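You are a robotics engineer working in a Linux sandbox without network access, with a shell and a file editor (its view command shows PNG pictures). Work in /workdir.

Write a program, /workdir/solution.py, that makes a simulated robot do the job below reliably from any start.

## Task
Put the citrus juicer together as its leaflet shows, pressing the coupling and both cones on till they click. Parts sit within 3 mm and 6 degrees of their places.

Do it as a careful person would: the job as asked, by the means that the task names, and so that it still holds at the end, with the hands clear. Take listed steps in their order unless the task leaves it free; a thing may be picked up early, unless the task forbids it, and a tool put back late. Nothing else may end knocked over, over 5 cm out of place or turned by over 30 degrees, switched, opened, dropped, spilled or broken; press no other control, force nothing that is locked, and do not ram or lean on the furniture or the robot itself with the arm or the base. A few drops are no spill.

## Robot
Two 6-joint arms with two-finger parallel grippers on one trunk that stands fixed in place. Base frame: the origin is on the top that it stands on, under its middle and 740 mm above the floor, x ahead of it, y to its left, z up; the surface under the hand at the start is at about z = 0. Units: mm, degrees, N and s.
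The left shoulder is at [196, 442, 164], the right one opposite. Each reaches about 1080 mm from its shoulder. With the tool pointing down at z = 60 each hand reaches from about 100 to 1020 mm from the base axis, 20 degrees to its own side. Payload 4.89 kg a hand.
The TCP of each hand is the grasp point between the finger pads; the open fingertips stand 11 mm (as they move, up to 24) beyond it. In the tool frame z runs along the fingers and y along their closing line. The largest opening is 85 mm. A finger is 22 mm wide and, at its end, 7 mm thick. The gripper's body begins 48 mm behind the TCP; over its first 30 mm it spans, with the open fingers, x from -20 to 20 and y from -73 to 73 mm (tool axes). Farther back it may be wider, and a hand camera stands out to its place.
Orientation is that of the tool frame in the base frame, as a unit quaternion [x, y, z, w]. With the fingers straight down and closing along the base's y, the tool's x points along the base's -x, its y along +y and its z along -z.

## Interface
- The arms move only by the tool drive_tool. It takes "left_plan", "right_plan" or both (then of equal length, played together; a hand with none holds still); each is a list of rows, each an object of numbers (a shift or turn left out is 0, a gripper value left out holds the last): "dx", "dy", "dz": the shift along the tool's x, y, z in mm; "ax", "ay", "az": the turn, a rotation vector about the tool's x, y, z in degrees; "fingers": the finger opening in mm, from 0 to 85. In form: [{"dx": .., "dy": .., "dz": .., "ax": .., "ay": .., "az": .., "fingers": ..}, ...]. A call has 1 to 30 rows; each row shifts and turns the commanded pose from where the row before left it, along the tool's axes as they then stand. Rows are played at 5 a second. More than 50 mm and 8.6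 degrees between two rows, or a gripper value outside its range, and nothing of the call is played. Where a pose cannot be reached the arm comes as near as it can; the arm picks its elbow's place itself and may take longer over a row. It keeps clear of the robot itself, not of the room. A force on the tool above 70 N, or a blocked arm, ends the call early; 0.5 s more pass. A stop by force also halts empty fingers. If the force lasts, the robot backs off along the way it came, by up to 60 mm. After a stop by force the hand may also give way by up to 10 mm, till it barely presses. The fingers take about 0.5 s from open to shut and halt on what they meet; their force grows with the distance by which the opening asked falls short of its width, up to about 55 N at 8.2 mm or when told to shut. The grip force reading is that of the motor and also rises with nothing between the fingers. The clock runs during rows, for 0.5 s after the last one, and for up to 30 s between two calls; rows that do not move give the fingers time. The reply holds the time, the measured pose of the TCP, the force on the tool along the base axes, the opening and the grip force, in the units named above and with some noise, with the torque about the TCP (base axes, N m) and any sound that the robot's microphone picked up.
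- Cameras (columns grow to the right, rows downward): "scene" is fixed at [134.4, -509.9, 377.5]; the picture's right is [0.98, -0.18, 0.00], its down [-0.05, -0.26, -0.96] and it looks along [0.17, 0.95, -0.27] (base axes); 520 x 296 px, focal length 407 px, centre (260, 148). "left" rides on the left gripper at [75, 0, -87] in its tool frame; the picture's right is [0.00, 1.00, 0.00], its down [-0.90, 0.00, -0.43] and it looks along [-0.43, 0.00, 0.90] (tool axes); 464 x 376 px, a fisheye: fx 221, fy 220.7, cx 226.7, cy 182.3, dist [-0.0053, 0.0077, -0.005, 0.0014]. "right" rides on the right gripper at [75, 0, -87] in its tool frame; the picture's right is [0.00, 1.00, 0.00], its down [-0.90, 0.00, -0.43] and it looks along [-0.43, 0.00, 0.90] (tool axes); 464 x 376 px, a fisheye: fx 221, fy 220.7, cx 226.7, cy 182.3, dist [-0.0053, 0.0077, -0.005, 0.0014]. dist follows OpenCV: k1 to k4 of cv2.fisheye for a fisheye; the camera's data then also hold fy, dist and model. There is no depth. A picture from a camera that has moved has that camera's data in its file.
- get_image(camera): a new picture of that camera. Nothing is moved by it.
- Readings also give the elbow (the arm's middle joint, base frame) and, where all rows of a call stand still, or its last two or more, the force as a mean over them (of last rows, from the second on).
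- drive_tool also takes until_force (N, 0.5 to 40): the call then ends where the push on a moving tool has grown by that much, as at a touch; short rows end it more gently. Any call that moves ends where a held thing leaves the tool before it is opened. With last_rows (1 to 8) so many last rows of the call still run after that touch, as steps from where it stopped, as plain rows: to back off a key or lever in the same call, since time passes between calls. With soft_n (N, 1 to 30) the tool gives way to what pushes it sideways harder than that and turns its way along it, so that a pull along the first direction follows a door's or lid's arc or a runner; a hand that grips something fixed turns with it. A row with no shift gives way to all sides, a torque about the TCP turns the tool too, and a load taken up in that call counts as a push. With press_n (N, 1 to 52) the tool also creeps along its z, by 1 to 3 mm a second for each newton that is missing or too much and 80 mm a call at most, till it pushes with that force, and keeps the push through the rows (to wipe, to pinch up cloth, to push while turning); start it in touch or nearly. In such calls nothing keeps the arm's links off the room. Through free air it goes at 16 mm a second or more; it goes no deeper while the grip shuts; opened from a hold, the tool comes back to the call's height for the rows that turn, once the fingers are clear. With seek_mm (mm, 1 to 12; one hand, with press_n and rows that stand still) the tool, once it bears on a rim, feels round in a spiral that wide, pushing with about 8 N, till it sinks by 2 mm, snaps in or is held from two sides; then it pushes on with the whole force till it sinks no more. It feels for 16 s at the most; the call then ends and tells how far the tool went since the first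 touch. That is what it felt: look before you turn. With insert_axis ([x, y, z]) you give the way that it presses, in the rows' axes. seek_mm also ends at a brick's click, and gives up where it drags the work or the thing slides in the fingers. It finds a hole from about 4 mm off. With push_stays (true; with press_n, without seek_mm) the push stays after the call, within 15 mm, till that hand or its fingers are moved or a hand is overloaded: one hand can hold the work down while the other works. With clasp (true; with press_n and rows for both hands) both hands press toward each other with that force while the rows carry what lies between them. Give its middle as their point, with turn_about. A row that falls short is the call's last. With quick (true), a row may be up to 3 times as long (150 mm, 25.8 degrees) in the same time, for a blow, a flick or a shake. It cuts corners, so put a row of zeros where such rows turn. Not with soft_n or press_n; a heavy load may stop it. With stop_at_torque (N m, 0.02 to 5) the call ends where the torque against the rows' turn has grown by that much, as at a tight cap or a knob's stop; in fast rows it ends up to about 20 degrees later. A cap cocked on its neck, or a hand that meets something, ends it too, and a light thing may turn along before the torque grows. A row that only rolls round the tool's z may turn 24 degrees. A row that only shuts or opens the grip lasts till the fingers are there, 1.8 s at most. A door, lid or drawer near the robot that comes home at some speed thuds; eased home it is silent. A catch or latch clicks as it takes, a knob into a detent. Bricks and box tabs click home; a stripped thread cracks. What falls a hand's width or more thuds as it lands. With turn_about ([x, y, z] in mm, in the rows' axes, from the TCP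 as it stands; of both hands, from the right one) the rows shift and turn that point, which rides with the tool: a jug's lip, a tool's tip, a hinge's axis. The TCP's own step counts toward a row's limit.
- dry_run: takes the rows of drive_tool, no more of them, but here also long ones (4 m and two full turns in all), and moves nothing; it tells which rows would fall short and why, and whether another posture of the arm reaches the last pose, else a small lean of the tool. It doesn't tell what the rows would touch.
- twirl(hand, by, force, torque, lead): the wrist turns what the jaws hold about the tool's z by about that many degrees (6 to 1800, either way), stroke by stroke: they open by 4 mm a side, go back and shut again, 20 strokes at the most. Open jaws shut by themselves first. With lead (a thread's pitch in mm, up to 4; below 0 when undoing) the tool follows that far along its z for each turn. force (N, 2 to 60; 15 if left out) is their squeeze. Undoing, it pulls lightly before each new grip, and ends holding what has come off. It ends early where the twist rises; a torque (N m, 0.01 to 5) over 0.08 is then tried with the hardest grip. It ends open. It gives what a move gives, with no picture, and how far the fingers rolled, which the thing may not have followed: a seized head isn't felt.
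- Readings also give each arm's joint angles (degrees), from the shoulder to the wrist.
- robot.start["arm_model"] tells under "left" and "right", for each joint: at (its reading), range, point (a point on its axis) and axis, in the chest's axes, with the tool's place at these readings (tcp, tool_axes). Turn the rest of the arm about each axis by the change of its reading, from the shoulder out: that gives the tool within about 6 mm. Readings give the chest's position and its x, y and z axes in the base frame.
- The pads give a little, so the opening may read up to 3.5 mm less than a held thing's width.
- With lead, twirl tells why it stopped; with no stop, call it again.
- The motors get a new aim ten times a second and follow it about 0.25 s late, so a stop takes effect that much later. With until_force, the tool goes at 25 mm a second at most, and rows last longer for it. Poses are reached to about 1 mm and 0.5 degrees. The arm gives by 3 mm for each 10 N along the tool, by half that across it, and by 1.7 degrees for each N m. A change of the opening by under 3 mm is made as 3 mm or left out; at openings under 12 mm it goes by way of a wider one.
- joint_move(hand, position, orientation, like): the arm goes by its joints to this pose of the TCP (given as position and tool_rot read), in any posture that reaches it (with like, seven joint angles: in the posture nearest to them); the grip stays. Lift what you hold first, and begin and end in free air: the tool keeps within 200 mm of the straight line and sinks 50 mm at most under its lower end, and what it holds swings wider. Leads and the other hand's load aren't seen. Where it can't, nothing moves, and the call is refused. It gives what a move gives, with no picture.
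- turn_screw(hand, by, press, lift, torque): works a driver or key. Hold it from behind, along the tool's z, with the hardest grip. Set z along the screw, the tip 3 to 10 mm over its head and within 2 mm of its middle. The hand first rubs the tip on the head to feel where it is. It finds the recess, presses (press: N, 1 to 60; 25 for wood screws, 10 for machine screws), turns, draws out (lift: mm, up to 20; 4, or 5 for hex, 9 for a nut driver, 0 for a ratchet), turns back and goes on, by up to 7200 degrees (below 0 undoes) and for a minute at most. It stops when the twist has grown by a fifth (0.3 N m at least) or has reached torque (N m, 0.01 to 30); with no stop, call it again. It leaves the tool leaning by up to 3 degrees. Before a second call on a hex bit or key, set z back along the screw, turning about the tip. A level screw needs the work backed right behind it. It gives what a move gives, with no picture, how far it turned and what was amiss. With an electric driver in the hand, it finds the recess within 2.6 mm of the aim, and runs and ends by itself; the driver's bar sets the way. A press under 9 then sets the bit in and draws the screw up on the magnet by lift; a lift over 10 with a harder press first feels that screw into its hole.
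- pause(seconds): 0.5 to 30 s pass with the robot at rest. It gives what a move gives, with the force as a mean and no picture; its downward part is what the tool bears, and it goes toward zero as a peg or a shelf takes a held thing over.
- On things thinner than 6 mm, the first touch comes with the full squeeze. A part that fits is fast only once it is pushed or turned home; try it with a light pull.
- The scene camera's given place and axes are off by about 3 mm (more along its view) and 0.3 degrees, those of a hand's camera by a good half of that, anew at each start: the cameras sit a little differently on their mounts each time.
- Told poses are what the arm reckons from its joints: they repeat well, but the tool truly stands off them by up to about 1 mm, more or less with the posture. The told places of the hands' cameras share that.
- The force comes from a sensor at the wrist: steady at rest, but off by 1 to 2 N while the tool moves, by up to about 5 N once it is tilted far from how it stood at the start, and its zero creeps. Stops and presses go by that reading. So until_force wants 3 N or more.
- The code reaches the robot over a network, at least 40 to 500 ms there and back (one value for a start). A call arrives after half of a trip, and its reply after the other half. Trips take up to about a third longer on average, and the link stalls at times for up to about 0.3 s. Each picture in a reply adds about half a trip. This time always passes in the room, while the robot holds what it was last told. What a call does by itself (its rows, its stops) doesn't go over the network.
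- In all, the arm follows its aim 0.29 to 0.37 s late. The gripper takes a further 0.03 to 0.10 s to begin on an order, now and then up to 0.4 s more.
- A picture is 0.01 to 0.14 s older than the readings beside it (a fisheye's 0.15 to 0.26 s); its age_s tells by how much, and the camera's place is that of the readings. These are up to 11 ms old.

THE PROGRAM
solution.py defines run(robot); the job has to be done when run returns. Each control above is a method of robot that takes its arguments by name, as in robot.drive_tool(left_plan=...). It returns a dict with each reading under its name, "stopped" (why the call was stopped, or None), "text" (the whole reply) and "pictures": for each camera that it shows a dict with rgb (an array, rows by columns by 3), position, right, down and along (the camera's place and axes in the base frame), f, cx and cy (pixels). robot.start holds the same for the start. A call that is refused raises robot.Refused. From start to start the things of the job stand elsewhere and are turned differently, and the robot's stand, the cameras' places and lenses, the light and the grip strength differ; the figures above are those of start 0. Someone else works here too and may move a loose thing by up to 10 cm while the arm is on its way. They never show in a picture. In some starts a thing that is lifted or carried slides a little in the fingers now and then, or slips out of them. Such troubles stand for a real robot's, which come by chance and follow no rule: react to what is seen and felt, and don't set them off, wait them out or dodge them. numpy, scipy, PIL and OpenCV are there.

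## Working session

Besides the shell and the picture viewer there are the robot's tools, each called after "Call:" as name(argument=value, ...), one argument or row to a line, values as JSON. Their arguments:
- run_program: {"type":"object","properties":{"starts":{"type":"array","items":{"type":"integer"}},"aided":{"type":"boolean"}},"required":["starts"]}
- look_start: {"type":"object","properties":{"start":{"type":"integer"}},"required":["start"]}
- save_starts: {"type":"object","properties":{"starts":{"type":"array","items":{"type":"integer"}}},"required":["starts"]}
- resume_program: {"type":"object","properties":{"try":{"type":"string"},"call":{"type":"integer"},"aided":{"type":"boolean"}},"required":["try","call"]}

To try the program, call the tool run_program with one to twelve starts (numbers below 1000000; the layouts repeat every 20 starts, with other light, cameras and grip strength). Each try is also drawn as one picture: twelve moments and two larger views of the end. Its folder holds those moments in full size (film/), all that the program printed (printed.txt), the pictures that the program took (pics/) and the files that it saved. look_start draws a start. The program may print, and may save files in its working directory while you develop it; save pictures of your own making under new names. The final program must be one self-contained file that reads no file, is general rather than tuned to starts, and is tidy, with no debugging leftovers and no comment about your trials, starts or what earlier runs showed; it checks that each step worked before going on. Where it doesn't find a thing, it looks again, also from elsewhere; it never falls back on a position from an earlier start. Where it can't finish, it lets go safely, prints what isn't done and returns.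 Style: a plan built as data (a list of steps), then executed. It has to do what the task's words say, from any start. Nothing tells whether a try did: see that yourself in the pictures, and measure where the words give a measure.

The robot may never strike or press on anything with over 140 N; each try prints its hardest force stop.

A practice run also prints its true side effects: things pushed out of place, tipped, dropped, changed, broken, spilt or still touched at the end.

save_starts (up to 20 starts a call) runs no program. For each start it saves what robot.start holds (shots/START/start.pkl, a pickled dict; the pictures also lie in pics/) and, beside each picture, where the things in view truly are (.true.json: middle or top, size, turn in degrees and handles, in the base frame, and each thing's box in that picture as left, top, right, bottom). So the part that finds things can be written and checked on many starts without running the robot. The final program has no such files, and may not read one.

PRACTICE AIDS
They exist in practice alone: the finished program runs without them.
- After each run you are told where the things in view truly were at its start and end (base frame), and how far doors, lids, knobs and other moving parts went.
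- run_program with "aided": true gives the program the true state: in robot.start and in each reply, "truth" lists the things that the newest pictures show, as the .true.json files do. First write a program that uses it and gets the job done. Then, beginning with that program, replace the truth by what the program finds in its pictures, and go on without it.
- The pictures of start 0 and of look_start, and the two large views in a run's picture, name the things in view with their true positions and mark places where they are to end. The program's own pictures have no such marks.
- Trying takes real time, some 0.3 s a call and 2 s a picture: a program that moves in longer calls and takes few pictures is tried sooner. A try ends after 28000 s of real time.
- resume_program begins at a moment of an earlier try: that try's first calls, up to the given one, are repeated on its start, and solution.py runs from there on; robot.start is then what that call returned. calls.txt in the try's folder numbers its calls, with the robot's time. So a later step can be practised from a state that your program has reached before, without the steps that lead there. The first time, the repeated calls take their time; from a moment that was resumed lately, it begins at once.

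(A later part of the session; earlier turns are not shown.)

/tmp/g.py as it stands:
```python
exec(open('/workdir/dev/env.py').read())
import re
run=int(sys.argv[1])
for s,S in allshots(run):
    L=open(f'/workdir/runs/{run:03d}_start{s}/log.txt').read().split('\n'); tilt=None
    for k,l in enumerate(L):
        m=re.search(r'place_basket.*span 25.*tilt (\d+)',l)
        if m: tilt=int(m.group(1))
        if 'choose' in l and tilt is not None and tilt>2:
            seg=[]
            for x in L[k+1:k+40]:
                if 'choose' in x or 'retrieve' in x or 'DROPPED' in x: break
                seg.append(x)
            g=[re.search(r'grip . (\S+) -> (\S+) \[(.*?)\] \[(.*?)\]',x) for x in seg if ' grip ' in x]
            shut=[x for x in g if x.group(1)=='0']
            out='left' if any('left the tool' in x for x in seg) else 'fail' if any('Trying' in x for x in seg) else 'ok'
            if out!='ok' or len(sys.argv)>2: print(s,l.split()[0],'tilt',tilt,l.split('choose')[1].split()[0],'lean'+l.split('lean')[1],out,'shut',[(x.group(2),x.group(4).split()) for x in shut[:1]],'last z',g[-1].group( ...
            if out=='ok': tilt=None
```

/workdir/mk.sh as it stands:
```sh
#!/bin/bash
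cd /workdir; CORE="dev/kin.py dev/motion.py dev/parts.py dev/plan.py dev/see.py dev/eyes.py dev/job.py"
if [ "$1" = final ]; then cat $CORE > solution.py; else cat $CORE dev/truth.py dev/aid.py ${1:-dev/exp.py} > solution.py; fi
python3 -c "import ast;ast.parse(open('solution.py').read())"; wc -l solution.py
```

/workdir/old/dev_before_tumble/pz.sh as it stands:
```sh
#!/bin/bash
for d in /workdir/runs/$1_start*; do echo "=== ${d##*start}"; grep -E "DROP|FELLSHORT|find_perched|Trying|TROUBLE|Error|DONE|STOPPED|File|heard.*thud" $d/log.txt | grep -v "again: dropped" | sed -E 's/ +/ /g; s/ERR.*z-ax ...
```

Call:
run_program(
  starts=[321,324,326,330,333,335],
  aided=true,
)

```text
start 321: the program ran to its end; ended at 799 s after 473 calls; force stops 0; side effects: juicer basket was dropped, not set down; picture: runs/045_start321/film.png
truly, at the start (base frame, mm): juicer motor base middle [408.0, 129.0, 37.0], turned 104.0 degrees; drive spindle middle [244.0, 199.0, 31.0], turned -72.0 degrees; juice pitcher middle [443.0, 290.0, 30.0], turned 1.0 degrees; pulp basket middle [413.0, -54.0, 13.0], turned 8.0 degrees; pulp control ring middle [209.0, -155.0, 12.0], turned 42.0 degrees; dust cover middle [402.0, 461.0, 32.0], turned 153.0 degrees; drive coupling middle [166.0, 206.0, 11.0], turned -88.0 degrees; lime cone middle [289.0, 21.0, 17.0], turned -62.0 degrees; lemon cone middle [253.0, 400.0, 23.0], turned -73.0 degrees; spindle holder middle [244.0, 199.0, 9.0], turned -72.0 degrees; citrus juicer leaflet middle [640.0, 100.0, 133.0], turned -90.0 degrees
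truly, at the end (base frame, mm): juicer motor base middle [408.0, 129.0, 37.0], turned 104.0 degrees; drive spindle middle [408.0, 129.0, 103.0], turned -77.0 degrees; juice pitcher middle [407.0, 139.0, 92.0], turned 99.0 degrees; pulp basket middle [408.0, 129.0, 119.0], turned 81.0 degrees; pulp control ring middle [208.0, -155.0, 12.0], turned 42.0 degrees; dust cover middle [402.0, 461.0, 32.0], turned 153.0 degrees; lime cone middle [289.0, 21.0, 17.0], turned -62.0 degrees; lemon cone middle [253.0, 400.0, 23.0], turned -73.0 degrees; citrus juicer leaflet middle [640.0, 100.0, 133.0], turned -90.0 degrees; spindle holder middle [244.0, 199.0, 9.0], turned -72.0 degrees

start 324: the program ran to its end; ended at 1206 s after 652 calls; force stops 0; side effects: juicer basket was dropped, not set down; picture: runs/045_start324/film.png
truly, at the start (base frame, mm): juicer motor base middle [407.0, 271.0, 37.0], turned 87.0 degrees; drive spindle middle [283.0, 419.0, 31.0], turned -90.0 degrees; juice pitcher middle [447.0, 515.0, 30.0], turned -9.0 degrees; pulp basket middle [411.0, 81.0, 13.0], turned -91.0 degrees; pulp control ring middle [224.0, 14.0, 12.0], turned 108.0 degrees; dust cover middle [180.0, 610.0, 32.0], turned -85.0 degrees; drive coupling middle [220.0, 482.0, 11.0], turned -13.0 degrees; lime cone middle [256.0, 182.0, 17.0], turned -19.0 degrees; lemon cone middle [215.0, 318.0, 23.0], turned -174.0 degrees; spindle holder middle [283.0, 419.0, 9.0], turned -90.0 degrees; citrus juicer leaflet middle [640.0, 300.0, 133.0], turned -90.0 degrees
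truly, at the end (base frame, mm): juicer motor base middle [407.0, 271.0, 37.0], turned 87.0 degrees; drive spindle middle [407.0, 271.0, 104.0], turned -73.0 degrees; juice pitcher middle [408.0, 282.0, 92.0], turned 89.0 degrees; pulp basket middle [406.0, 271.0, 119.0], turned -91.0 degrees; pulp control ring middle [224.0, 14.0, 12.0], turned 108.0 degrees; dust cover middle [180.0, 610.0, 32.0], turned -85.0 degrees; lime cone middle [257.0, 182.0, 17.0], turned -19.0 degrees; lemon cone middle [215.0, 318.0, 23.0], turned -174.0 degrees; spindle holder middle [282.0, 419.0, 9.0], turned -90.0 degrees; citrus juicer leaflet middle [640.0, 300.0, 133.0], turned -90.0 degrees

start 326: the program ran to its end; ended at 912 s after 571 calls; force stops 0; side effects: none; picture: runs/045_start326/film.png
truly, at the start (base frame, mm): juicer motor base middle [404.0, 183.0, 37.0], turned -157.0 degrees; drive spindle middle [260.0, 308.0, 31.0], turned -85.0 degrees; juice pitcher middle [399.0, 338.0, 30.0], turned -1.0 degrees; pulp basket middle [450.0, -4.0, 13.0], turned -74.0 degrees; pulp control ring middle [275.0, -95.0, 12.0], turned 2.0 degrees; dust cover middle [214.0, 540.0, 32.0], turned 79.0 degrees; drive coupling middle [206.0, 47.0, 11.0], turned 146.0 degrees; lime cone middle [316.0, -212.0, 17.0], turned 70.0 degrees; lemon cone middle [211.0, 210.0, 23.0], turned 38.0 degrees; citrus juicer leaflet middle [640.0, 200.0, 133.0], turned -90.0 degrees; spindle holder middle [260.0, 308.0, 9.0], turned -85.0 degrees
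truly, at the end (base frame, mm): juicer motor base middle [307.0, 165.0, 37.0], turned -156.0 degrees; drive spindle middle [306.0, 164.0, 103.0], turned -110.0 degrees; juice pitcher middle [297.0, 166.0, 92.0], turned 167.0 degrees; pulp basket middle [306.0, 163.0, 119.0], turned 40.0 degrees; pulp control ring middle [276.0, -95.0, 12.0], turned 2.0 degrees; dust cover middle [214.0, 540.0, 32.0], turned 79.0 degrees; lime cone middle [317.0, -220.0, 17.0], turned 73.0 degrees; lemon cone middle [221.0, 215.0, 23.0], turned 35.0 degrees; spindle holder middle [260.0, 308.0, 9.0], turned -85.0 degrees; citrus juicer leaflet middle [640.0, 200.0, 133.0], turned -90.0 degrees

start 330: the program ran to its end; ended at 1561 s after 735 calls; force stops 0; side effects: juicer basket was dropped, not set down; picture: runs/045_start330/film.png
truly, at the start (base frame, mm): juicer motor base middle [395.0, 120.0, 37.0], turned 77.0 degrees; juice pitcher middle [432.0, 272.0, 30.0], turned -1.0 degrees; pulp basket middle [435.0, -71.0, 13.0], turned 89.0 degrees; pulp control ring middle [451.0, -234.0, 12.0], turned 105.0 degrees; dust cover middle [461.0, 427.0, 32.0], turned 179.0 degrees; drive coupling middle [238.0, -104.0, 11.0], turned 171.0 degrees; lime cone middle [506.0, 80.0, 17.0], turned 95.0 degrees; lemon cone middle [275.0, 49.0, 23.0], turned 97.0 degrees; citrus juicer leaflet middle [640.0, 100.0, 133.0], turned -90.0 degrees
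truly, at the end (base frame, mm): juicer motor base middle [395.0, 120.0, 37.0], turned 77.0 degrees; drive spindle middle [394.0, 120.0, 103.0], turned -99.0 degrees; juice pitcher middle [397.0, 129.0, 92.0], turned 75.0 degrees; pulp basket middle [394.0, 119.0, 119.0], turned -154.0 degrees; pulp control ring middle [451.0, -234.0, 12.0], turned 105.0 degrees; dust cover middle [466.0, 432.0, 32.0], turned 178.0 degrees; lime cone middle [319.0, -209.0, 17.0], turned 96.0 degrees; lemon cone middle [298.0, 62.0, 23.0], turned 95.0 degrees; spindle holder middle [242.0, 199.0, 9.0], turned -91.0 degrees; citrus juicer leaflet middle [642.0, 100.0, 133.0], turned -91.0 degrees

start 333: the program ran to its end; ended at 711 s after 437 calls; force stops 0; side effects: juicer basket was dropped, not set down; picture: runs/045_start333/film.png
truly, at the start (base frame, mm): juicer motor base middle [410.0, 100.0, 37.0], turned 78.0 degrees; drive spindle middle [263.0, 168.0, 31.0], turned -77.0 degrees; juice pitcher middle [409.0, 310.0, 30.0], turned 8.0 degrees; pulp basket middle [452.0, -113.0, 13.0], turned -87.0 degrees; pulp control ring middle [233.0, -225.0, 12.0], turned 55.0 degrees; dust cover middle [580.0, 425.0, 32.0], turned 174.0 degrees; drive coupling middle [298.0, -27.0, 11.0], turned 138.0 degrees; lime cone middle [227.0, -58.0, 17.0], turned 89.0 degrees; lemon cone middle [214.0, 58.0, 23.0], turned 63.0 degrees; citrus juicer leaflet middle [640.0, 100.0, 133.0], turned -90.0 degrees; spindle holder middle [263.0, 168.0, 9.0], turned -77.0 degrees
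truly, at the end (base frame, mm): juicer motor base middle [410.0, 100.0, 37.0], turned 78.0 degrees; drive spindle middle [409.0, 99.0, 103.0], turned -103.0 degrees; juice pitcher middle [412.0, 109.0, 92.0], turned 77.0 degrees; pulp basket middle [409.0, 100.0, 119.0], turned -114.0 degrees; pulp control ring middle [233.0, -225.0, 12.0], turned 55.0 degrees; dust cover middle [580.0, 425.0, 32.0], turned 174.0 degrees; drive coupling middle [410.0, 100.0, 77.0], turned -43.0 degrees; lime cone middle [227.0, -58.0, 17.0], turned 89.0 degrees; lemon cone middle [209.0, 56.0, 23.0], turned 64.0 degrees; spindle holder middle [263.0, 169.0, 9.0], turned -76.0 degrees; citrus juicer leaflet middle [640.0, 100.0, 133.0], turned -90.0 degrees

start 335: the program ran to its end; ended at 920 s after 509 calls; force stops 0; side effects: none; picture: runs/045_start335/film.png
truly, at the start (base frame, mm): juicer motor base middle [354.0, 190.0, 37.0], turned -95.0 degrees; drive spindle middle [310.0, 314.0, 31.0], turned -92.0 degrees; juice pitcher middle [416.0, 432.0, 30.0], turned 96.0 degrees; pulp basket middle [383.0, -45.0, 13.0], turned 175.0 degrees; pulp control ring middle [145.0, 44.0, 12.0], turned 25.0 degrees; dust cover middle [223.0, 527.0, 32.0], turned -22.0 degrees; drive coupling middle [257.0, 187.0, 11.0], turned 63.0 degrees; lime cone middle [485.0, 84.0, 17.0], turned 73.0 degrees; lemon cone middle [480.0, 286.0, 23.0], turned -59.0 degrees; citrus juicer leaflet middle [643.0, 174.0, 133.0], turned -91.0 degrees; spindle holder middle [310.0, 314.0, 9.0], turned -92.0 degrees
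truly, at the end (base frame, mm): juicer motor base middle [354.0, 190.0, 37.0], turned -95.0 degrees; drive spindle middle [354.0, 190.0, 103.0], turned -92.0 degrees; juice pitcher middle [351.0, 181.0, 92.0], turned -109.0 degrees; pulp basket middle [354.0, 190.0, 119.0], turned -76.0 degrees; pulp control ring middle [145.0, 44.0, 12.0], turned 25.0 degrees; dust cover middle [223.0, 527.0, 32.0], turned -22.0 degrees; lime cone middle [485.0, 84.0, 17.0], turned 73.0 degrees; lemon cone middle [480.0, 286.0, 23.0], turned -59.0 degrees; citrus juicer leaflet middle [643.0, 174.0, 133.0], turned -91.0 degrees; spindle holder middle [309.0, 314.0, 9.0], turned -92.0 degrees
```

```bash
cd /workdir && python3 /tmp/g.py 45 all; for s in 321 324 326 330 333 335; do echo == $s; grep -E "Trying|TROUBLE|DONE|Traceback|STOPPED" runs/045_start$s/log.txt | cut -c1-110 | sed 's/^ *[0-9]* *//' | sort | uniq -c; done
```

```text
321 351 tilt 14 right lean 14 w 22 ok shut [('21.8', ['0.5', '1.1', '0.7'])] last z 213.5
321 446 tilt 74 right lean 59 w 4.5 ok shut [('2.0', ['-0.5', '-3.6', '-0.6'])] last z 47.3
321 578 tilt 3 right lean 3 w 22 ok shut [('21.8', ['0.', '0.3', '1.8'])] last z 166.8
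321 696 tilt 52 right lean 22 w 4.5 ok shut [('2.3', ['3.4', '-0.4', '-0.5'])] last z 46.
324 434 tilt 22 right lean 22 w 22 ok shut [('22.0', ['1.3', '1.6', '0.4'])] last z 221.1
324 752 tilt 3 right lean 3 w 22 left shut [('21.6', ['0.5', '0.5', '1.1'])] last z 139.5
324 922 tilt 20 right lean 20 w 22 left shut [('21.6', ['1.1', '0.', '1.8'])] last z 152.
324 1109 tilt 9 left lean 9 w 22 ok shut [('22.0', ['1.2', '0.6', '1.6'])] last z 133.7
326 362 tilt 15 left lean 15 w 22 ok shut [('22.0', ['-1.', '-0.2', '2.5'])] last z 194.
330 527 tilt 180 right lean 48 w 43 fail shut [('42.4', ['1.', '-1.1', '1.6'])] last z 153.
330 634 tilt 180 left lean 48 w 43 ok shut [('42.4', ['-0.6', '-0.2', '7.7'])] last z 44.5
330 894 tilt 43 right lean 28 w 4.5 ok shut [('2.0', ['3.9', '2.1', '2.8'])] last z 45.9
330 1167 tilt 180 left lean 48 w 43 left shut [('42.0', ['1.2', '0.', '7.5'])] last z 151.9
330 1270 tilt 157 right lean 30 w 43 left shut [('41.6', ['0.3', '-1.2', '0.8'])] last z 225.1
330 1376 tilt 180 right lean 48 w 43 ok shut [('41.6', ['-0.5', '-1.3', '3.9'])] last z 45.2
333 291 tilt 55 right lean 10 w 4.5 ok shut [('2.4', ['2.4', '0.3', '1.'])] last z 46.1
333 503 tilt 17 left lean 17 w 22 ok shut [('21.9', ['0.6', '-1.4', '0.'])] last z 217.2
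333 611 tilt 79 left lean 34 w 4.5 ok shut [('2.4', ['0.9', '-1.4', '-0.4'])] last z 45.1
335 379 tilt 3 left lean 3 w 22 ok shut [('22.0', ['-0.2', '-0.1', '-0.5'])] last z 189.6
335 489 tilt 46 left lean 46 w 4.5 ok shut [('3.2', ['-0.8', '0.2', '1.1'])] last z 45.1
335 648 tilt 71 left lean 56 w 4.5 ok shut [('2.1', ['1.1', '3.7', '0.7'])] last z 50.5
335 794 tilt 69 left lean 40 w 4.5 ok shut [('2.5', ['0.1', '1.7', '2.6'])] last z 46.
== 321
      1 DONE
== 324
      1 DONE
      1 STOPPED stopped in row 1 (right hand): the held thing left the tool; the commanded pose is now the meas
      1 STOPPED stopped in row 3 (right hand): the held thing left the tool; the commanded pose is now the meas
      1 STOPPED stopped in row 4 (right hand): the held thing left the tool; the commanded pose is now the mea
      1 STOPPED stopped in row 5 (right hand): the held thing left the tool; the commanded pose is now the me
      1 STOPPED stopped in row 7 (right hand): the held thing left the tool; the commanded pose is now the measu
      1 Trying again: the left arm didn't get through.
      4 Trying again: the right arm didn't get through.
== 326
      1 DONE
      1 STOPPED stopped in row 3 (right hand): the held thing left the tool; the commanded pose is now the meas
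      1 STOPPED stopped in row 4 (right hand): the held thing left the tool; the commanded pose is now the measu
      3 Trying again: the right arm didn't get through.
== 330
      1 DONE
      1 STOPPED stopped in row 2 (left hand): the held thing left the tool; the commanded pose is now the meas
      1 STOPPED stopped in row 4 (left hand): the held thing left the tool; the commanded pose is now the measu
      1 STOPPED stopped in row 5 (right hand): the held thing left the tool; the commanded pose is now the mea
      2 Trying again: the left arm didn't get through.
      2 Trying again: the right arm didn't get through.
== 333
      1 DONE
== 335
      1 DONE
```

```bash
cd /workdir && ./mk.sh && cat dev/pz.sh dev/ends.py
```

```text
2051 solution.py
#!/bin/bash
for d in /workdir/runs/$1_start*; do echo "=== ${d##*start}"; grep -E "DROP|FELLSHORT|place_basket.*span 25|find_perched.*True|Trying|TROUBLE|Error|DONE|STOPPED|File|heard.*thud" $d/log.txt | grep -v "again: dropped" | sed -E 's/ +/ /g; s/ERR.*z-axis/z/; s/find_perched/FP/; s/Trying again: /! /; s/pulp (control )?|drive |juice |dust | cone//g' | cut -c1-150 | uniq | awk -v n=${2:-14} 'NR<=n || /TROUBLE|DONE|Error/'; done
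exec(open('/workdir/dev/env.py').read())
for run in map(int,sys.argv[1:]):
  for s,S in allshots(run):
    L=open(f'/workdir/runs/{run:03d}_start{s}/log.txt').read()
    if 'DONE' not in L: continue
    T=S[-1]['truth']; P={p:truepose(T,p) for p in ORDER}; b=P[BASE]
    d=lambda p,q:math.dist(P[p][0][:2],P[q][0][:2])
    print(run,'%4d'%s,'to base:',*['%s %.1f'%(p.name.split()[-2 if p in(LIME,LEMON) else -1][:4],d(p,BASE)) for p in (PITCHER,BASKET,RING,LEMON,COVER)],'| parent: b %.1f r %.1f c %.1f'%(d(BASKET,PITCHER),d(RING,BASKET),d(COVER,BASKET)),
      '| yaw p-b %d r-p %d r-b %d'%(wrap(yaw_of(P[PITCHER])-yaw_of(b)),wrap(yaw_of(P[RING])-yaw_of(P[PITCHER])),wrap(yaw_of(P[RING])-yaw_of(b))),'tilts',[T[TN[p]]['tilt'] for p in ORDER[1:]])
```

Call:
run_program(
  starts=[359,303,242,360,361,362,363,364,365,366,367,368],
  aided=true,
)

```text
start 359: the program ran to its end; ended at 840 s after 549 calls; force stops 0; side effects: none; picture: runs/046_start359/film.png
truly, at the start (base frame, mm): juicer motor base middle [333.0, 503.0, 37.0], turned -85.0 degrees; drive spindle middle [143.0, 577.0, 31.0], turned -72.0 degrees; juice pitcher middle [356.0, 668.0, 30.0], turned -179.0 degrees; pulp basket middle [267.0, 267.0, 13.0], turned -101.0 degrees; pulp control ring middle [255.0, 106.0, 12.0], turned -120.0 degrees; dust cover middle [335.0, 863.0, 32.0], turned 103.0 degrees; drive coupling middle [463.0, 540.0, 11.0], turned 136.0 degrees; lime cone middle [228.0, 447.0, 17.0], turned 80.0 degrees; lemon cone middle [192.0, 721.0, 23.0], turned -6.0 degrees; glass vase middle [391.0, -155.0, 50.0], turned -90.0 degrees; glass vase middle [311.0, -155.0, 50.0], turned -90.0 degrees; glass vase middle [444.0, -230.0, 50.0], turned -90.0 degrees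; brass thumb nut middle [276.0, -25.0, 8.0], turned -90.0 degrees; stand post middle [226.0, -97.0, 51.0], turned -90.0 degrees; brass thumb nut middle [221.0, -25.0, 8.0], turned -90.0 degrees; stand post middle [226.0, -153.0, 51.0], turned -90.0 degrees
truly, at the end (base frame, mm): juicer motor base middle [333.0, 503.0, 37.0], turned -85.0 degrees; juice pitcher middle [334.0, 494.0, 92.0], turned -85.0 degrees; pulp basket middle [334.0, 503.0, 119.0], turned -101.0 degrees; pulp control ring middle [333.0, 503.0, 121.0], turned -85.0 degrees; dust cover middle [334.0, 503.0, 157.0], turned 103.0 degrees; lemon cone middle [333.0, 503.0, 142.0], turned 40.0 degrees; citrus juicer leaflet middle [598.0, 434.0, 133.0], turned -91.0 degrees; spindle holder middle [143.0, 577.0, 9.0], turned -72.0 degrees

start 303: the program ran to its end; ended at 786 s after 582 calls; force stops 0; side effects: none; picture: runs/046_start303/film.png
truly, at the start (base frame, mm): juicer motor base middle [215.0, 355.0, 37.0], turned 177.0 degrees; drive spindle middle [198.0, 486.0, 31.0], turned -117.0 degrees; juice pitcher middle [429.0, 668.0, 30.0], turned -79.0 degrees; pulp basket middle [211.0, 176.0, 13.0], turned -133.0 degrees; pulp control ring middle [381.0, 51.0, 12.0], turned -102.0 degrees; dust cover middle [176.0, 638.0, 32.0], turned 98.0 degrees; drive coupling middle [343.0, 304.0, 11.0], turned 33.0 degrees; lime cone middle [476.0, 489.0, 17.0], turned 37.0 degrees; lemon cone middle [361.0, 457.0, 23.0], turned 101.0 degrees; spindle holder middle [198.0, 486.0, 9.0], turned -117.0 degrees; brass thumb nut middle [326.0, -125.0, 8.0], turned -90.0 degrees; brass thumb nut middle [271.0, -125.0, 8.0], turned -90.0 degrees; stand post middle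 [276.0, -197.0, 51.0], turned -90.0 degrees
truly, at the end (base frame, mm): juicer motor base middle [215.0, 355.0, 37.0], turned 177.0 degrees; drive spindle middle [215.0, 355.0, 103.0], turned -119.0 degrees; juice pitcher middle [206.0, 356.0, 92.0], turned 177.0 degrees; pulp basket middle [216.0, 355.0, 119.0], turned -129.0 degrees; pulp control ring middle [216.0, 355.0, 121.0], turned 178.0 degrees; dust cover middle [216.0, 356.0, 157.0], turned 98.0 degrees; lime cone middle [215.0, 355.0, 133.0], turned 96.0 degrees; lemon cone middle [215.0, 356.0, 142.0], turned 176.0 degrees; spindle holder middle [198.0, 486.0, 9.0], turned -117.0 degrees; citrus juicer leaflet middle [650.0, 377.0, 133.0], turned -90.0 degrees

start 242: the program ran to its end; ended at 658 s after 494 calls; force stops 0; side effects: none; picture: runs/046_start242/film.png
truly, at the start (base frame, mm): juicer motor base middle [395.0, 46.0, 37.0], turned -57.0 degrees; drive spindle middle [241.0, 240.0, 31.0], turned -100.0 degrees; juice pitcher middle [434.0, 260.0, 30.0], turned 26.0 degrees; pulp basket middle [455.0, -156.0, 13.0], turned -85.0 degrees; pulp control ring middle [282.0, -314.0, 12.0], turned -114.0 degrees; dust cover middle [248.0, 412.0, 32.0], turned 83.0 degrees; drive coupling middle [137.0, -71.0, 11.0], turned -155.0 degrees; lime cone middle [141.0, 34.0, 17.0], turned -126.0 degrees; lemon cone middle [264.0, 124.0, 23.0], turned 92.0 degrees; citrus juicer leaflet middle [640.0, 100.0, 133.0], turned -90.0 degrees; brass thumb nut middle [326.0, -425.0, 8.0], turned -90.0 degrees; glass vase middle [441.0, -555.0, 50.0], turned -90.0 degrees; brass thumb nut middle [271.0, -425.0, 8.0], turned -90.0 degrees; spindle holder middle [241.0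, 240.0, 9.0], turned -100.0 degrees
truly, at the end (base frame, mm): juicer motor base middle [312.0, -7.0, 37.0], turned -58.0 degrees; juice pitcher middle [318.0, -15.0, 92.0], turned -56.0 degrees; pulp basket middle [312.0, -6.0, 119.0], turned -85.0 degrees; pulp control ring middle [312.0, -6.0, 121.0], turned -57.0 degrees; dust cover middle [313.0, -7.0, 157.0], turned 83.0 degrees; lime cone middle [312.0, -7.0, 133.0], turned -80.0 degrees; lemon cone middle [312.0, -7.0, 142.0], turned 97.0 degrees; spindle holder middle [241.0, 240.0, 9.0], turned -100.0 degrees; citrus juicer leaflet middle [640.0, 100.0, 133.0], turned -90.0 degrees

start 360: the program ran to its end; ended at 691 s after 467 calls; force stops 0; side effects: none; picture: runs/046_start360/film.png
truly, at the start (base frame, mm): juicer motor base middle [350.0, 291.0, 37.0], turned 0.0 degrees; drive spindle middle [209.0, 456.0, 31.0], turned -65.0 degrees; juice pitcher middle [445.0, 516.0, 30.0], turned 0.0 degrees; pulp basket middle [421.0, 120.0, 13.0], turned -41.0 degrees; pulp control ring middle [188.0, 322.0, 12.0], turned 35.0 degrees; dust cover middle [334.0, 731.0, 32.0], turned -39.0 degrees; drive coupling middle [384.0, 396.0, 11.0], turned -76.0 degrees; lime cone middle [289.0, 69.0, 17.0], turned -173.0 degrees; lemon cone middle [286.0, 534.0, 23.0], turned -175.0 degrees; brass thumb nut middle [326.0, -175.0, 8.0], turned -90.0 degrees; spindle holder middle [209.0, 456.0, 9.0], turned -65.0 degrees; brass thumb nut middle [271.0, -175.0, 8.0], turned -90.0 degrees; stand post middle [276.0, -247.0, 51.0], turned -90.0 degrees; glass vase middle [361.0, -305.0, 50.0], turned -90.0 degrees; glass vase middle [441.0, -305.0, 50.0], turned -90.0 degrees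; stand post middle [276.0, -303.0, 51.0], turned -90.0 degrees
truly, at the end (base frame, mm): juicer motor base middle [350.0, 291.0, 37.0], turned 0.0 degrees; juice pitcher middle [361.0, 291.0, 92.0], turned 1.0 degrees; pulp basket middle [351.0, 291.0, 119.0], turned -40.0 degrees; pulp control ring middle [351.0, 291.0, 121.0], turned 2.0 degrees; dust cover middle [350.0, 291.0, 157.0], turned -39.0 degrees; lemon cone middle [350.0, 291.0, 142.0], turned -175.0 degrees; citrus juicer leaflet middle [643.0, 362.0, 133.0], turned -90.0 degrees; spindle holder middle [209.0, 456.0, 9.0], turned -65.0 degrees

start 361: the program ran to its end; ended at 625 s after 476 calls; force stops 0; side effects: none; picture: runs/046_start361/film.png
truly, at the start (base frame, mm): juicer motor base middle [408.0, 129.0, 37.0], turned 104.0 degrees; drive spindle middle [244.0, 199.0, 31.0], turned -72.0 degrees; juice pitcher middle [443.0, 290.0, 30.0], turned 1.0 degrees; pulp basket middle [413.0, -54.0, 13.0], turned 8.0 degrees; pulp control ring middle [209.0, -155.0, 12.0], turned 42.0 degrees; dust cover middle [402.0, 461.0, 32.0], turned 153.0 degrees; drive coupling middle [166.0, 206.0, 11.0], turned -88.0 degrees; lime cone middle [289.0, 21.0, 17.0], turned -62.0 degrees; lemon cone middle [253.0, 400.0, 23.0], turned -73.0 degrees; spindle holder middle [244.0, 199.0, 9.0], turned -72.0 degrees; citrus juicer leaflet middle [640.0, 100.0, 133.0], turned -90.0 degrees
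truly, at the end (base frame, mm): juicer motor base middle [409.0, 129.0, 37.0], turned 104.0 degrees; drive spindle middle [409.0, 129.0, 103.0], turned -73.0 degrees; juice pitcher middle [407.0, 139.0, 92.0], turned 103.0 degrees; pulp basket middle [409.0, 130.0, 119.0], turned 8.0 degrees; pulp control ring middle [409.0, 131.0, 121.0], turned 104.0 degrees; dust cover middle [409.0, 131.0, 157.0], turned 153.0 degrees; drive coupling middle [409.0, 129.0, 77.0], turned 106.0 degrees; lemon cone middle [409.0, 130.0, 142.0], turned -72.0 degrees; spindle holder middle [244.0, 199.0, 9.0], turned -72.0 degrees; citrus juicer leaflet middle [640.0, 100.0, 133.0], turned -90.0 degrees

start 362: the program ran to its end; ended at 635 s after 440 calls; force stops 1, the hardest at 70 N; side effects: none; picture: runs/046_start362/film.png
truly, at the start (base frame, mm): juicer motor base middle [395.0, 46.0, 37.0], turned -57.0 degrees; drive spindle middle [241.0, 240.0, 31.0], turned -100.0 degrees; juice pitcher middle [434.0, 260.0, 30.0], turned 26.0 degrees; pulp basket middle [455.0, -156.0, 13.0], turned -85.0 degrees; pulp control ring middle [282.0, -314.0, 12.0], turned -114.0 degrees; dust cover middle [248.0, 412.0, 32.0], turned 83.0 degrees; drive coupling middle [137.0, -71.0, 11.0], turned -155.0 degrees; lime cone middle [141.0, 34.0, 17.0], turned -126.0 degrees; lemon cone middle [264.0, 124.0, 23.0], turned 92.0 degrees; citrus juicer leaflet middle [640.0, 100.0, 133.0], turned -90.0 degrees; spindle holder middle [241.0, 240.0, 9.0], turned -100.0 degrees; brass thumb nut middle [326.0, -425.0, 8.0], turned -90.0 degrees
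truly, at the end (base frame, mm): juicer motor base middle [395.0, 46.0, 37.0], turned -57.0 degrees; juice pitcher middle [401.0, 38.0, 92.0], turned -56.0 degrees; pulp basket middle [396.0, 46.0, 119.0], turned -87.0 degrees; pulp control ring middle [395.0, 46.0, 121.0], turned -56.0 degrees; dust cover middle [395.0, 47.0, 157.0], turned 82.0 degrees; lime cone middle [395.0, 46.0, 133.0], turned -81.0 degrees; lemon cone middle [395.0, 46.0, 142.0], turned 77.0 degrees; citrus juicer leaflet middle [640.0, 100.0, 133.0], turned -90.0 degrees; spindle holder middle [241.0, 240.0, 9.0], turned -100.0 degrees

start 363: the program ran to its end; ended at 793 s after 526 calls; force stops 0; side effects: none; picture: runs/046_start363/film.png
truly, at the start (base frame, mm): juicer motor base middle [215.0, 355.0, 37.0], turned 177.0 degrees; drive spindle middle [198.0, 486.0, 31.0], turned -117.0 degrees; juice pitcher middle [429.0, 668.0, 30.0], turned -79.0 degrees; pulp basket middle [211.0, 176.0, 13.0], turned -133.0 degrees; pulp control ring middle [381.0, 51.0, 12.0], turned -102.0 degrees; dust cover middle [176.0, 638.0, 32.0], turned 98.0 degrees; drive coupling middle [343.0, 304.0, 11.0], turned 33.0 degrees; lime cone middle [476.0, 489.0, 17.0], turned 37.0 degrees; lemon cone middle [361.0, 457.0, 23.0], turned 101.0 degrees; brass thumb nut middle [326.0, -125.0, 8.0], turned -90.0 degrees; glass vase middle [441.0, -255.0, 50.0], turned -90.0 degrees; brass thumb nut middle [271.0, -125.0, 8.0], turned -90.0 degrees; stand post middle [276.0, -197.0, 51.0], turned -90.0 degrees; glass vase middle [361.0, -255.0, 50.0], turned -90.0 degrees; spindle holder middle [198.0, 486.0, 9.0], turned -117.0 degrees; stand post middle [276.0, -253.0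, 51.0], turned -90.0 degrees
truly, at the end (base frame, mm): juicer motor base middle [215.0, 355.0, 37.0], turned 177.0 degrees; drive spindle middle [215.0, 356.0, 103.0], turned -117.0 degrees; juice pitcher middle [205.0, 356.0, 92.0], turned 178.0 degrees; pulp basket middle [216.0, 356.0, 119.0], turned -12.0 degrees; pulp control ring middle [216.0, 355.0, 121.0], turned 178.0 degrees; dust cover middle [215.0, 356.0, 157.0], turned 101.0 degrees; lime cone middle [215.0, 356.0, 133.0], turned -23.0 degrees; lemon cone middle [215.0, 356.0, 142.0], turned 87.0 degrees; spindle holder middle [198.0, 486.0, 9.0], turned -117.0 degrees; citrus juicer leaflet middle [650.0, 377.0, 133.0], turned -90.0 degrees

start 364: the program ran to its end; ended at 568 s after 434 calls; force stops 0; side effects: none; picture: runs/046_start364/film.png
truly, at the start (base frame, mm): juicer motor base middle [407.0, 271.0, 37.0], turned 87.0 degrees; drive spindle middle [283.0, 419.0, 31.0], turned -90.0 degrees; juice pitcher middle [447.0, 515.0, 30.0], turned -9.0 degrees; pulp basket middle [411.0, 81.0, 13.0], turned -91.0 degrees; pulp control ring middle [224.0, 14.0, 12.0], turned 108.0 degrees; dust cover middle [180.0, 610.0, 32.0], turned -85.0 degrees; drive coupling middle [220.0, 482.0, 11.0], turned -13.0 degrees; lime cone middle [256.0, 182.0, 17.0], turned -19.0 degrees; lemon cone middle [215.0, 318.0, 23.0], turned -174.0 degrees; citrus juicer leaflet middle [640.0, 300.0, 133.0], turned -90.0 degrees; brass thumb nut middle [326.0, -225.0, 8.0], turned -90.0 degrees; brass thumb nut middle [271.0, -225.0, 8.0], turned -90.0 degrees; spindle holder middle [283.0, 419.0, 9.0], turned -90.0 degrees; stand post middle [276.0, -297.0, 51.0],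 turned -90.0 degrees; glass vase middle [441.0, -355.0, 50.0], turned -90.0 degrees
truly, at the end (base frame, mm): juicer motor base middle [407.0, 271.0, 37.0], turned 87.0 degrees; juice pitcher middle [408.0, 282.0, 92.0], turned 86.0 degrees; pulp basket middle [407.0, 272.0, 119.0], turned -91.0 degrees; pulp control ring middle [407.0, 273.0, 121.0], turned 85.0 degrees; dust cover middle [407.0, 272.0, 157.0], turned -85.0 degrees; lemon cone middle [408.0, 271.0, 142.0], turned -130.0 degrees; citrus juicer leaflet middle [640.0, 300.0, 133.0], turned -90.0 degrees; spindle holder middle [283.0, 419.0, 9.0], turned -90.0 degrees

start 365: the program ran to its end; ended at 704 s after 438 calls; force stops 0; side effects: none; picture: runs/046_start365/film.png
truly, at the start (base frame, mm): juicer motor base middle [371.0, 539.0, 37.0], turned -5.0 degrees; drive spindle middle [211.0, 554.0, 31.0], turned -103.0 degrees; juice pitcher middle [423.0, 716.0, 30.0], turned -22.0 degrees; pulp basket middle [386.0, 322.0, 13.0], turned -91.0 degrees; pulp control ring middle [232.0, 344.0, 12.0], turned 138.0 degrees; dust cover middle [393.0, 898.0, 32.0], turned 7.0 degrees; drive coupling middle [273.0, 459.0, 11.0], turned 49.0 degrees; lime cone middle [492.0, 559.0, 17.0], turned -107.0 degrees; lemon cone middle [143.0, 673.0, 23.0], turned 28.0 degrees; stand post middle [276.0, -47.0, 51.0], turned -90.0 degrees; glass vase middle [361.0, -105.0, 50.0], turned -90.0 degrees; glass vase middle [441.0, -105.0, 50.0], turned -90.0 degrees; brass thumb nut middle [326.0, 25.0, 8.0], turned -90.0 degrees; stand post middle [276.0, -103.0, 51.0], turned -90.0 degrees; brass thumb nut middle [271.0, 25.0, 8.0], turned -90.0 degrees; post holder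 middle [276.0, -75.0, 10.0], turned -90.0 degrees
truly, at the end (base frame, mm): juicer motor base middle [371.0, 539.0, 37.0], turned -5.0 degrees; juice pitcher middle [381.0, 539.0, 92.0], turned -2.0 degrees; pulp basket middle [372.0, 540.0, 119.0], turned -92.0 degrees; pulp control ring middle [372.0, 540.0, 121.0], turned -4.0 degrees; dust cover middle [372.0, 540.0, 157.0], turned 7.0 degrees; lemon cone middle [371.0, 540.0, 142.0], turned 14.0 degrees; spindle holder middle [211.0, 554.0, 9.0], turned -103.0 degrees; citrus juicer leaflet middle [640.0, 550.0, 133.0], turned -90.0 degrees

start 366: the program ran to its end; ended at 775 s after 519 calls; force stops 0; side effects: none; picture: runs/046_start366/film.png
truly, at the start (base frame, mm): juicer motor base middle [404.0, 183.0, 37.0], turned -157.0 degrees; drive spindle middle [260.0, 308.0, 31.0], turned -85.0 degrees; juice pitcher middle [399.0, 338.0, 30.0], turned -1.0 degrees; pulp basket middle [450.0, -4.0, 13.0], turned -74.0 degrees; pulp control ring middle [275.0, -95.0, 12.0], turned 2.0 degrees; dust cover middle [214.0, 540.0, 32.0], turned 79.0 degrees; drive coupling middle [206.0, 47.0, 11.0], turned 146.0 degrees; lime cone middle [316.0, -212.0, 17.0], turned 70.0 degrees; lemon cone middle [211.0, 210.0, 23.0], turned 38.0 degrees; citrus juicer leaflet middle [640.0, 200.0, 133.0], turned -90.0 degrees; spindle holder middle [260.0, 308.0, 9.0], turned -85.0 degrees
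truly, at the end (base frame, mm): juicer motor base middle [404.0, 183.0, 37.0], turned -157.0 degrees; juice pitcher middle [395.0, 180.0, 92.0], turned -158.0 degrees; pulp basket middle [404.0, 184.0, 119.0], turned -74.0 degrees; pulp control ring middle [403.0, 184.0, 121.0], turned -158.0 degrees; dust cover middle [403.0, 184.0, 157.0], turned 83.0 degrees; lemon cone middle [403.0, 183.0, 142.0], turned 80.0 degrees; citrus juicer leaflet middle [640.0, 200.0, 133.0], turned -90.0 degrees; spindle holder middle [260.0, 308.0, 9.0], turned -85.0 degrees

start 367: the program ran to its end; ended at 788 s after 483 calls; force stops 0; side effects: none; picture: runs/046_start367/film.png
truly, at the start (base frame, mm): juicer motor base middle [141.0, 146.0, 37.0], turned -168.0 degrees; drive spindle middle [347.0, 231.0, 31.0], turned -84.0 degrees; juice pitcher middle [364.0, 86.0, 30.0], turned -169.0 degrees; pulp basket middle [531.0, -238.0, 13.0], turned -76.0 degrees; pulp control ring middle [146.0, -30.0, 12.0], turned -35.0 degrees; dust cover middle [485.0, 412.0, 32.0], turned 14.0 degrees; drive coupling middle [428.0, -42.0, 11.0], turned 83.0 degrees; lime cone middle [342.0, -93.0, 17.0], turned -154.0 degrees; lemon cone middle [319.0, 357.0, 23.0], turned -117.0 degrees; citrus juicer leaflet middle [633.0, 74.0, 133.0], turned -89.0 degrees; spindle holder middle [347.0, 231.0, 9.0], turned -84.0 degrees
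truly, at the end (base frame, mm): juicer motor base middle [141.0, 146.0, 37.0], turned -168.0 degrees; juice pitcher middle [131.0, 144.0, 92.0], turned -168.0 degrees; pulp basket middle [140.0, 147.0, 119.0], turned -76.0 degrees; pulp control ring middle [140.0, 146.0, 121.0], turned -169.0 degrees; dust cover middle [142.0, 148.0, 157.0], turned 15.0 degrees; lemon cone middle [140.0, 146.0, 142.0], turned -118.0 degrees; spindle holder middle [347.0, 231.0, 9.0], turned -84.0 degrees

start 368: the program ran to its end; ended at 614 s after 439 calls; force stops 0; side effects: none; picture: runs/046_start368/film.png
truly, at the start (base frame, mm): juicer motor base middle [376.0, 10.0, 37.0], turned 174.0 degrees; drive spindle middle [271.0, 198.0, 31.0], turned -98.0 degrees; juice pitcher middle [433.0, 313.0, 30.0], turned 1.0 degrees; pulp basket middle [284.0, -234.0, 13.0], turned 160.0 degrees; pulp control ring middle [128.0, -50.0, 12.0], turned -36.0 degrees; dust cover middle [252.0, 405.0, 32.0], turned -76.0 degrees; drive coupling middle [169.0, 217.0, 11.0], turned 124.0 degrees; lime cone middle [493.0, -136.0, 17.0], turned -130.0 degrees; lemon cone middle [221.0, 93.0, 23.0], turned -167.0 degrees; citrus juicer leaflet middle [640.0, 100.0, 133.0], turned -90.0 degrees; spindle holder middle [271.0, 197.0, 9.0], turned -98.0 degrees
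truly, at the end (base frame, mm): juicer motor base middle [376.0, 10.0, 37.0], turned 174.0 degrees; juice pitcher middle [367.0, 12.0, 92.0], turned 174.0 degrees; pulp basket middle [376.0, 10.0, 119.0], turned 160.0 degrees; pulp control ring middle [376.0, 11.0, 121.0], turned 174.0 degrees; dust cover middle [377.0, 11.0, 157.0], turned -76.0 degrees; lime cone middle [376.0, 11.0, 133.0], turned -129.0 degrees; lemon cone middle [376.0, 11.0, 142.0], turned -166.0 degrees; spindle holder middle [271.0, 197.0, 9.0], turned -98.0 degrees; citrus juicer leaflet middle [640.0, 100.0, 133.0], turned -90.0 degrees
```

```bash
cd /workdir && dev/pz.sh 046; python3 dev/ends.py 46
```

```text
=== 242
 380 STOPPED stopped in row 5 (left hand): the held thing left the tool; the commanded pose is now the measured one
! the left arm didn't get through.
DONE
=== 303
 212 STOPPED stopped in row 1 (left hand): the held thing left the tool; the commanded pose is now the measured one
! the left arm didn't get through.
 393 STOPPED stopped in row 4 (right hand): the held thing left the tool; the commanded pose is now the measured one
! the right arm didn't get through.
 443 place_basket True span 25 n 3 tilt 0 at [211. 184. 13.] TRUE [210.0, 184.0, 13.0] 0
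 660 STOPPED stopped in row 4 (right hand): the held thing left the tool; the commanded pose is now the measured one
! the right arm didn't get through.
DONE
=== 359
 392 heard thud
 392 STOPPED stopped in row 5 (left hand): the held thing left the tool; the commanded pose is now the measured one
! the left arm didn't get through.
 488 STOPPED stopped in row 4 (left hand): the held thing left the tool; the commanded pose is now the measured one
! the left arm didn't get through.
DONE
=== 360
! the basket has moved.
DONE
=== 361
! the spindle slipped out of the fingers.
 160 heard thud
DONE
=== 362
 329 STOPPED stopped in row 1 (right hand): the force on the tool passed its limit at 70 N (the readings are from after the stop); the commanded pose 
DONE
=== 363
! no hand reaches the pitcher.
! the lime has moved.
DONE
=== 364
DONE
=== 365
DONE
=== 366
 83 heard thud
 83 STOPPED stopped in row 4 (left hand): the held thing left the tool; the commanded pose is now the measured one
! the left arm didn't get through.
 425 STOPPED stopped in row 1 (left hand): the held thing left the tool; the commanded pose is now the measured one
! the left arm didn't get through.
 447 FP ring True [0.09] 0.82 at [420.1 188.8 143. ] yaw -155 z [-0. 0.01 1. ] TRUE [420.0, 189.0, 142.0] 2
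! the lime has moved.
 663 STOPPED stopped in row 4 (right hand): the held thing left the tool; the commanded pose is now the measured one
DONE
=== 367
DONE
=== 368
DONE
46  242 to base: pitc 0.8 bask 1.0 ring 1.0 lemo 0.0 cove 1.0 | parent: b 1.4 r 0.0 c 1.4 | yaw p-b 2 r-p -1 r-b 1 tilts [0, 0, 0, 0, 0, 0, 0, 0]
46  303 to base: pitc 0.6 bask 1.0 ring 1.0 lemo 1.0 cove 1.4 | parent: b 0.8 r 0.0 c 1.0 | yaw p-b 0 r-p 1 r-b 1 tilts [0, 0, 0, 0, 0, 0, 0, 0]
46  359 to base: pitc 0.4 bask 1.0 ring 0.0 lemo 0.0 cove 1.0 | parent: b 0.9 r 1.0 c 0.0 | yaw p-b 0 r-p 0 r-b 0 tilts [1, 1, 0, 0, 0, 1, 1, 0]
46  360 to base: pitc 1.6 bask 1.0 ring 1.0 lemo 0.0 cove 0.0 | parent: b 0.6 r 0.0 c 1.0 | yaw p-b 1 r-p 1 r-b 2 tilts [0, 0, 0, 0, 0, 0, 0, 0]
46  361 to base: pitc 0.8 bask 1.0 ring 2.0 lemo 1.0 cove 2.0 | parent: b 0.2 r 1.0 c 1.0 | yaw p-b -1 r-p 1 r-b 0 tilts [0, 0, 0, 0, 0, 0, 0, 0]
46  362 to base: pitc 0.8 bask 1.0 ring 0.0 lemo 0.0 cove 1.0 | parent: b 0.3 r 1.0 c 1.4 | yaw p-b 1 r-p 0 r-b 1 tilts [0, 1, 0, 0, 0, 0, 0, 0]
46  363 to base: pitc 0.9 bask 1.4 ring 1.0 lemo 1.0 cove 1.0 | parent: b 1.6 r 1.0 c 1.0 | yaw p-b 1 r-p 0 r-b 1 tilts [0, 0, 0, 0, 0, 0, 0, 0]
46  364 to base: pitc 1.7 bask 1.0 ring 2.0 lemo 1.0 cove 1.0 | parent: b 0.7 r 1.0 c 0.0 | yaw p-b -1 r-p -1 r-b -2 tilts [1, 0, 0, 0, 0, 0, 0, 0]
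46  365 to base: pitc 0.7 bask 1.4 ring 1.4 lemo 1.0 cove 1.4 | parent: b 0.8 r 0.0 c 0.0 | yaw p-b 3 r-p -2 r-b 1 tilts [0, 1, 0, 0, 0, 0, 0, 0]
46  366 to base: pitc 0.6 bask 1.0 ring 1.4 lemo 1.0 cove 1.4 | parent: b 0.6 r 1.0 c 1.0 | yaw p-b -1 r-p 0 r-b -1 tilts [0, 1, 0, 0, 0, 0, 0, 0]
46  367 to base: pitc 0.8 bask 1.4 ring 1.0 lemo 1.0 cove 2.2 | parent: b 1.1 r 1.0 c 2.2 | yaw p-b 0 r-p -1 r-b -1 tilts [0, 1, 0, 0, 0, 1, 1, 0]
46  368 to base: pitc 1.1 bask 0.0 ring 1.0 lemo 1.0 cove 1.4 | parent: b 1.1 r 1.0 c 1.4 | yaw p-b 0 r-p 0 r-b 0 tilts [0, 0, 0, 0, 0, 0, 0, 0]
```

```bash
cd /workdir && python3 dev/lg.py 46 362 300 345 . | cut -c1-190 | head -60; grep -n " 32[0-9]\.[0-9]\| 33[0-2]\.[0-9]" runs/046_start362/calls.txt | cut -c1-200 | head -20
```

```text
===== 362
302 track basket T 0.71 at [454.1 -156.2 13. ] yaw 0 ERR [-0.9 -0.2 0. ] yaw 85
306 track basket T 0.69 at [454.1 -155.9 13. ] yaw 0 ERR [-0.9 0.1 0. ] yaw 85
312 grip r 0 -> 22.0 [453.9 -155.6 26.9] [-0.3 -0.2 1.1]
315 insert basket
318 track base T 0.59 at [393.9 46. 37. ] yaw -56 ERR [-1.1 0. -0. ] yaw 1
329 . [394. 46.1 132.7] [-0.3 0.4 0.2] 22.0
329 sink short 0.3
329 STOPPED stopped in row 1 (right hand): the force on the tool passed its limit at 70 N (the readings are from after the stop)
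330 grip r 30 -> 24.0 [394. 46.1 132.8] [-0.5 -0.1 0.3]
332 check_seat basket
336 track basket T 0.56 at [395.9 45.2 119. ] yaw 0 ERR [-1.1 0.2 0. ] yaw 98
336 align pitcher
340 track pitcher T 0.48 at [394.9 47.2 92. ] yaw -68 ERR [-1.5 2.5 0. ] yaw -1
345 track pitcher T 0.47 at [394.9 47.2 92. ] yaw -85 ERR [-1.5 2.5 -0. ] yaw -18
207:207 320.6 s drive_tool
208:208 322.7 s drive_tool
209:209 323.8 s pause
210:210 324.8 s drive_tool
211:211 326.7 s drive_tool
212:212 329.0 s drive_tool
213:213 329.9 s drive_tool
214:214 331.5 s drive_tool
215:215 331.9 s dry_run
```

```bash
cd /workdir && awk '$1>=296 && $1<=400' runs/046_start362/log.txt | cut -c1-260 | head -50; ls runs/046_start362 runs/046_start362/film; grep -l "passed its limit" runs/0[2-4]*/log.txt
```

```text
 302    look 26 r [ 380. -155.  202.]
 302    track pulp basket True 0.71 at [ 454.1 -156.2   13. ] yaw 0 ERR [-0.9 -0.2  0. ] yaw 85 tilt 0
 306    look 27 r [ 381. -154.  157.]
 306    track pulp basket True 0.69 at [ 454.1 -155.9   13. ] yaw 0 ERR [-0.9  0.1  0. ] yaw 85 tilt 0
 312    grip r 0 -> 22.0 [ 453.9 -155.6   26.9] [-0.3 -0.2  1.1]
 315   insert pulp basket
 318     look 28 r [445.  18. 312.]
 318    track motor base True 0.59 at [393.9  46.   37. ] yaw -56 ERR [-1.1  0.  -0. ] yaw 1 tilt 0
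 329     . [394.   46.1 132.7] [-0.3  0.4  0.2] 22.0
 329    sink  short 0.3
 329    STOPPED stopped in row 1 (right hand): the force on the tool passed its limit at 70 N (the readings are from after the stop); the commanded pose is now the measured one
 330    grip r 30 -> 24.0 [394.   46.1 132.8] [-0.5 -0.1  0.3]
 332   check_seat pulp basket
 336     look 29 r [391.  47. 300.]
 336    track pulp basket True 0.56 at [395.9  45.2 119. ] yaw 0 ERR [-1.1  0.2  0. ] yaw 98 tilt 0
 336  align juice pitcher
 336    orient juice pitcher None at [394.9  47.2  92. ] yaw -56 ERR [-1.5  2.5  0. ] yaw 11 tilt 0
 340     look 30 r [498. -20. 249.]
 340    track juice pitcher True 0.48 at [394.9  47.2  92. ] yaw -68 ERR [-1.5  2.5  0. ] yaw -1 tilt 0
 345     look 31 r [501.  28. 250.]
 345    track juice pitcher True 0.47 at [394.9  47.2  92. ] yaw -85 ERR [-1.5  2.5 -0. ] yaw -18 tilt 0
 349     look 32 r [434. -83. 244.]
 349    track juice pitcher True 0.53 at [394.9  47.2  92. ] yaw -68 ERR [-1.5  2.5 -0. ] yaw -1 tilt 0
 349    orient juice pitcher None at [394.9  47.2  92. ] yaw -68 ERR [-1.5  2.5 -0. ] yaw -1 tilt 0
 349   orient_anew juice pitcher at [394.9  47.2  92. ] yaw -68 ERR [-1.5  2.5 -0. ] yaw -1 tilt 0
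 349   orient motor base None at [393.9  46.   37. ] yaw -56 ERR [-1.1  0.  -0. ] yaw 1 tilt 0
 349   straighten juice pitcher
 351    grip r 17 -> 16.8 [458.7 -95.1 134.6] [-0.1 -0.9 -0.5]
 355    look 33 r [399.  41. 274.]
 355    track juice pitcher True 0.54 at [394.9  47.2  92. ] yaw -68 ERR [-1.5  2.5 -0. ] yaw -1 tilt 0
 364    orient juice pitcher None at [394.9  47.2  92. ] yaw -56 ERR [-1.5  2.5 -0. ] yaw 11 tilt 0
 367     look 34 r [499. -17. 237.]
 367    track juice pitcher True 0.65 at [394.9  47.2  92. ] yaw -57 ERR [-0.9  1.4 -0. ] yaw -1 tilt 0
 370     look 35 r [500.  27. 236.]
 370    track juice pitcher True 0.56 at [394.9  47.2  92. ] yaw -56 ERR [-0.9  1.4 -0. ] yaw -0 tilt 0
 374     look 36 r [432. -78. 234.]
 374    track juice pitcher True 0.67 at [394.9  47.2  92. ] yaw -56 ERR [-0.9  1.4  0. ] yaw -0 tilt 0
 374    orient juice pitcher None at [394.9  47.2  92. ] yaw -56 ERR [-0.9  1.4  0. ] yaw -0 tilt 0
 374   orient_anew juice pitcher at [394.9  47.2  92. ] yaw -56 ERR [-0.9  1.4  0. ] yaw -0 tilt 0
 374   orient motor base None at [393.9  46.   37. ] yaw -56 ERR [-1.1  0.  -0. ] yaw 1 tilt 0
 374  fit pulp control ring
 374   pick pulp control ring
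 374    orient juice pitcher None at [394.9  47.2  92. ] yaw -56 ERR [-0.9  1.4  0. ] yaw -0 tilt 0
 374    orient pulp control ring None at [ 280.4 -314.8   11.5] yaw -113 ERR [-1.6 -0.8 -0. ] yaw 1 tilt 0
 374    choose left seat lean 0 w 6
 376    grip l 20.0 -> 19.6 [390.9 285.1 562.9] [-0.1  0.1  0. ]
 389    look 37 l [ 197. -319.  216.]
 389    track pulp control ring True 0.89 at [ 282.  -313.5   11.5] yaw -114 ERR [ 0.   0.5 -0. ] yaw 0 tilt 0
 393    look 38 l [ 198. -318.  173.]
 393    track pulp control ring True 0.86 at [ 282.3 -313.9   11.5] yaw -114 ERR [ 0.3  0.1 -0. ] yaw 0 tilt 0
runs/046_start362:
calls.txt
film
film.png
log.txt
pics
printed.txt
shots.pkl
solution.py

runs/046_start362/film:
00_0s.png
01_26s.png
02_65s.png
03_93s.png
04_118s.png
05_146s.png
06_211s.png
07_266s.png
08_329s.png
09_409s.png
10_560s.png
11_635s.png
runs/021_start29/log.txt
runs/028_start16/log.txt
runs/046_start362/log.txt
```

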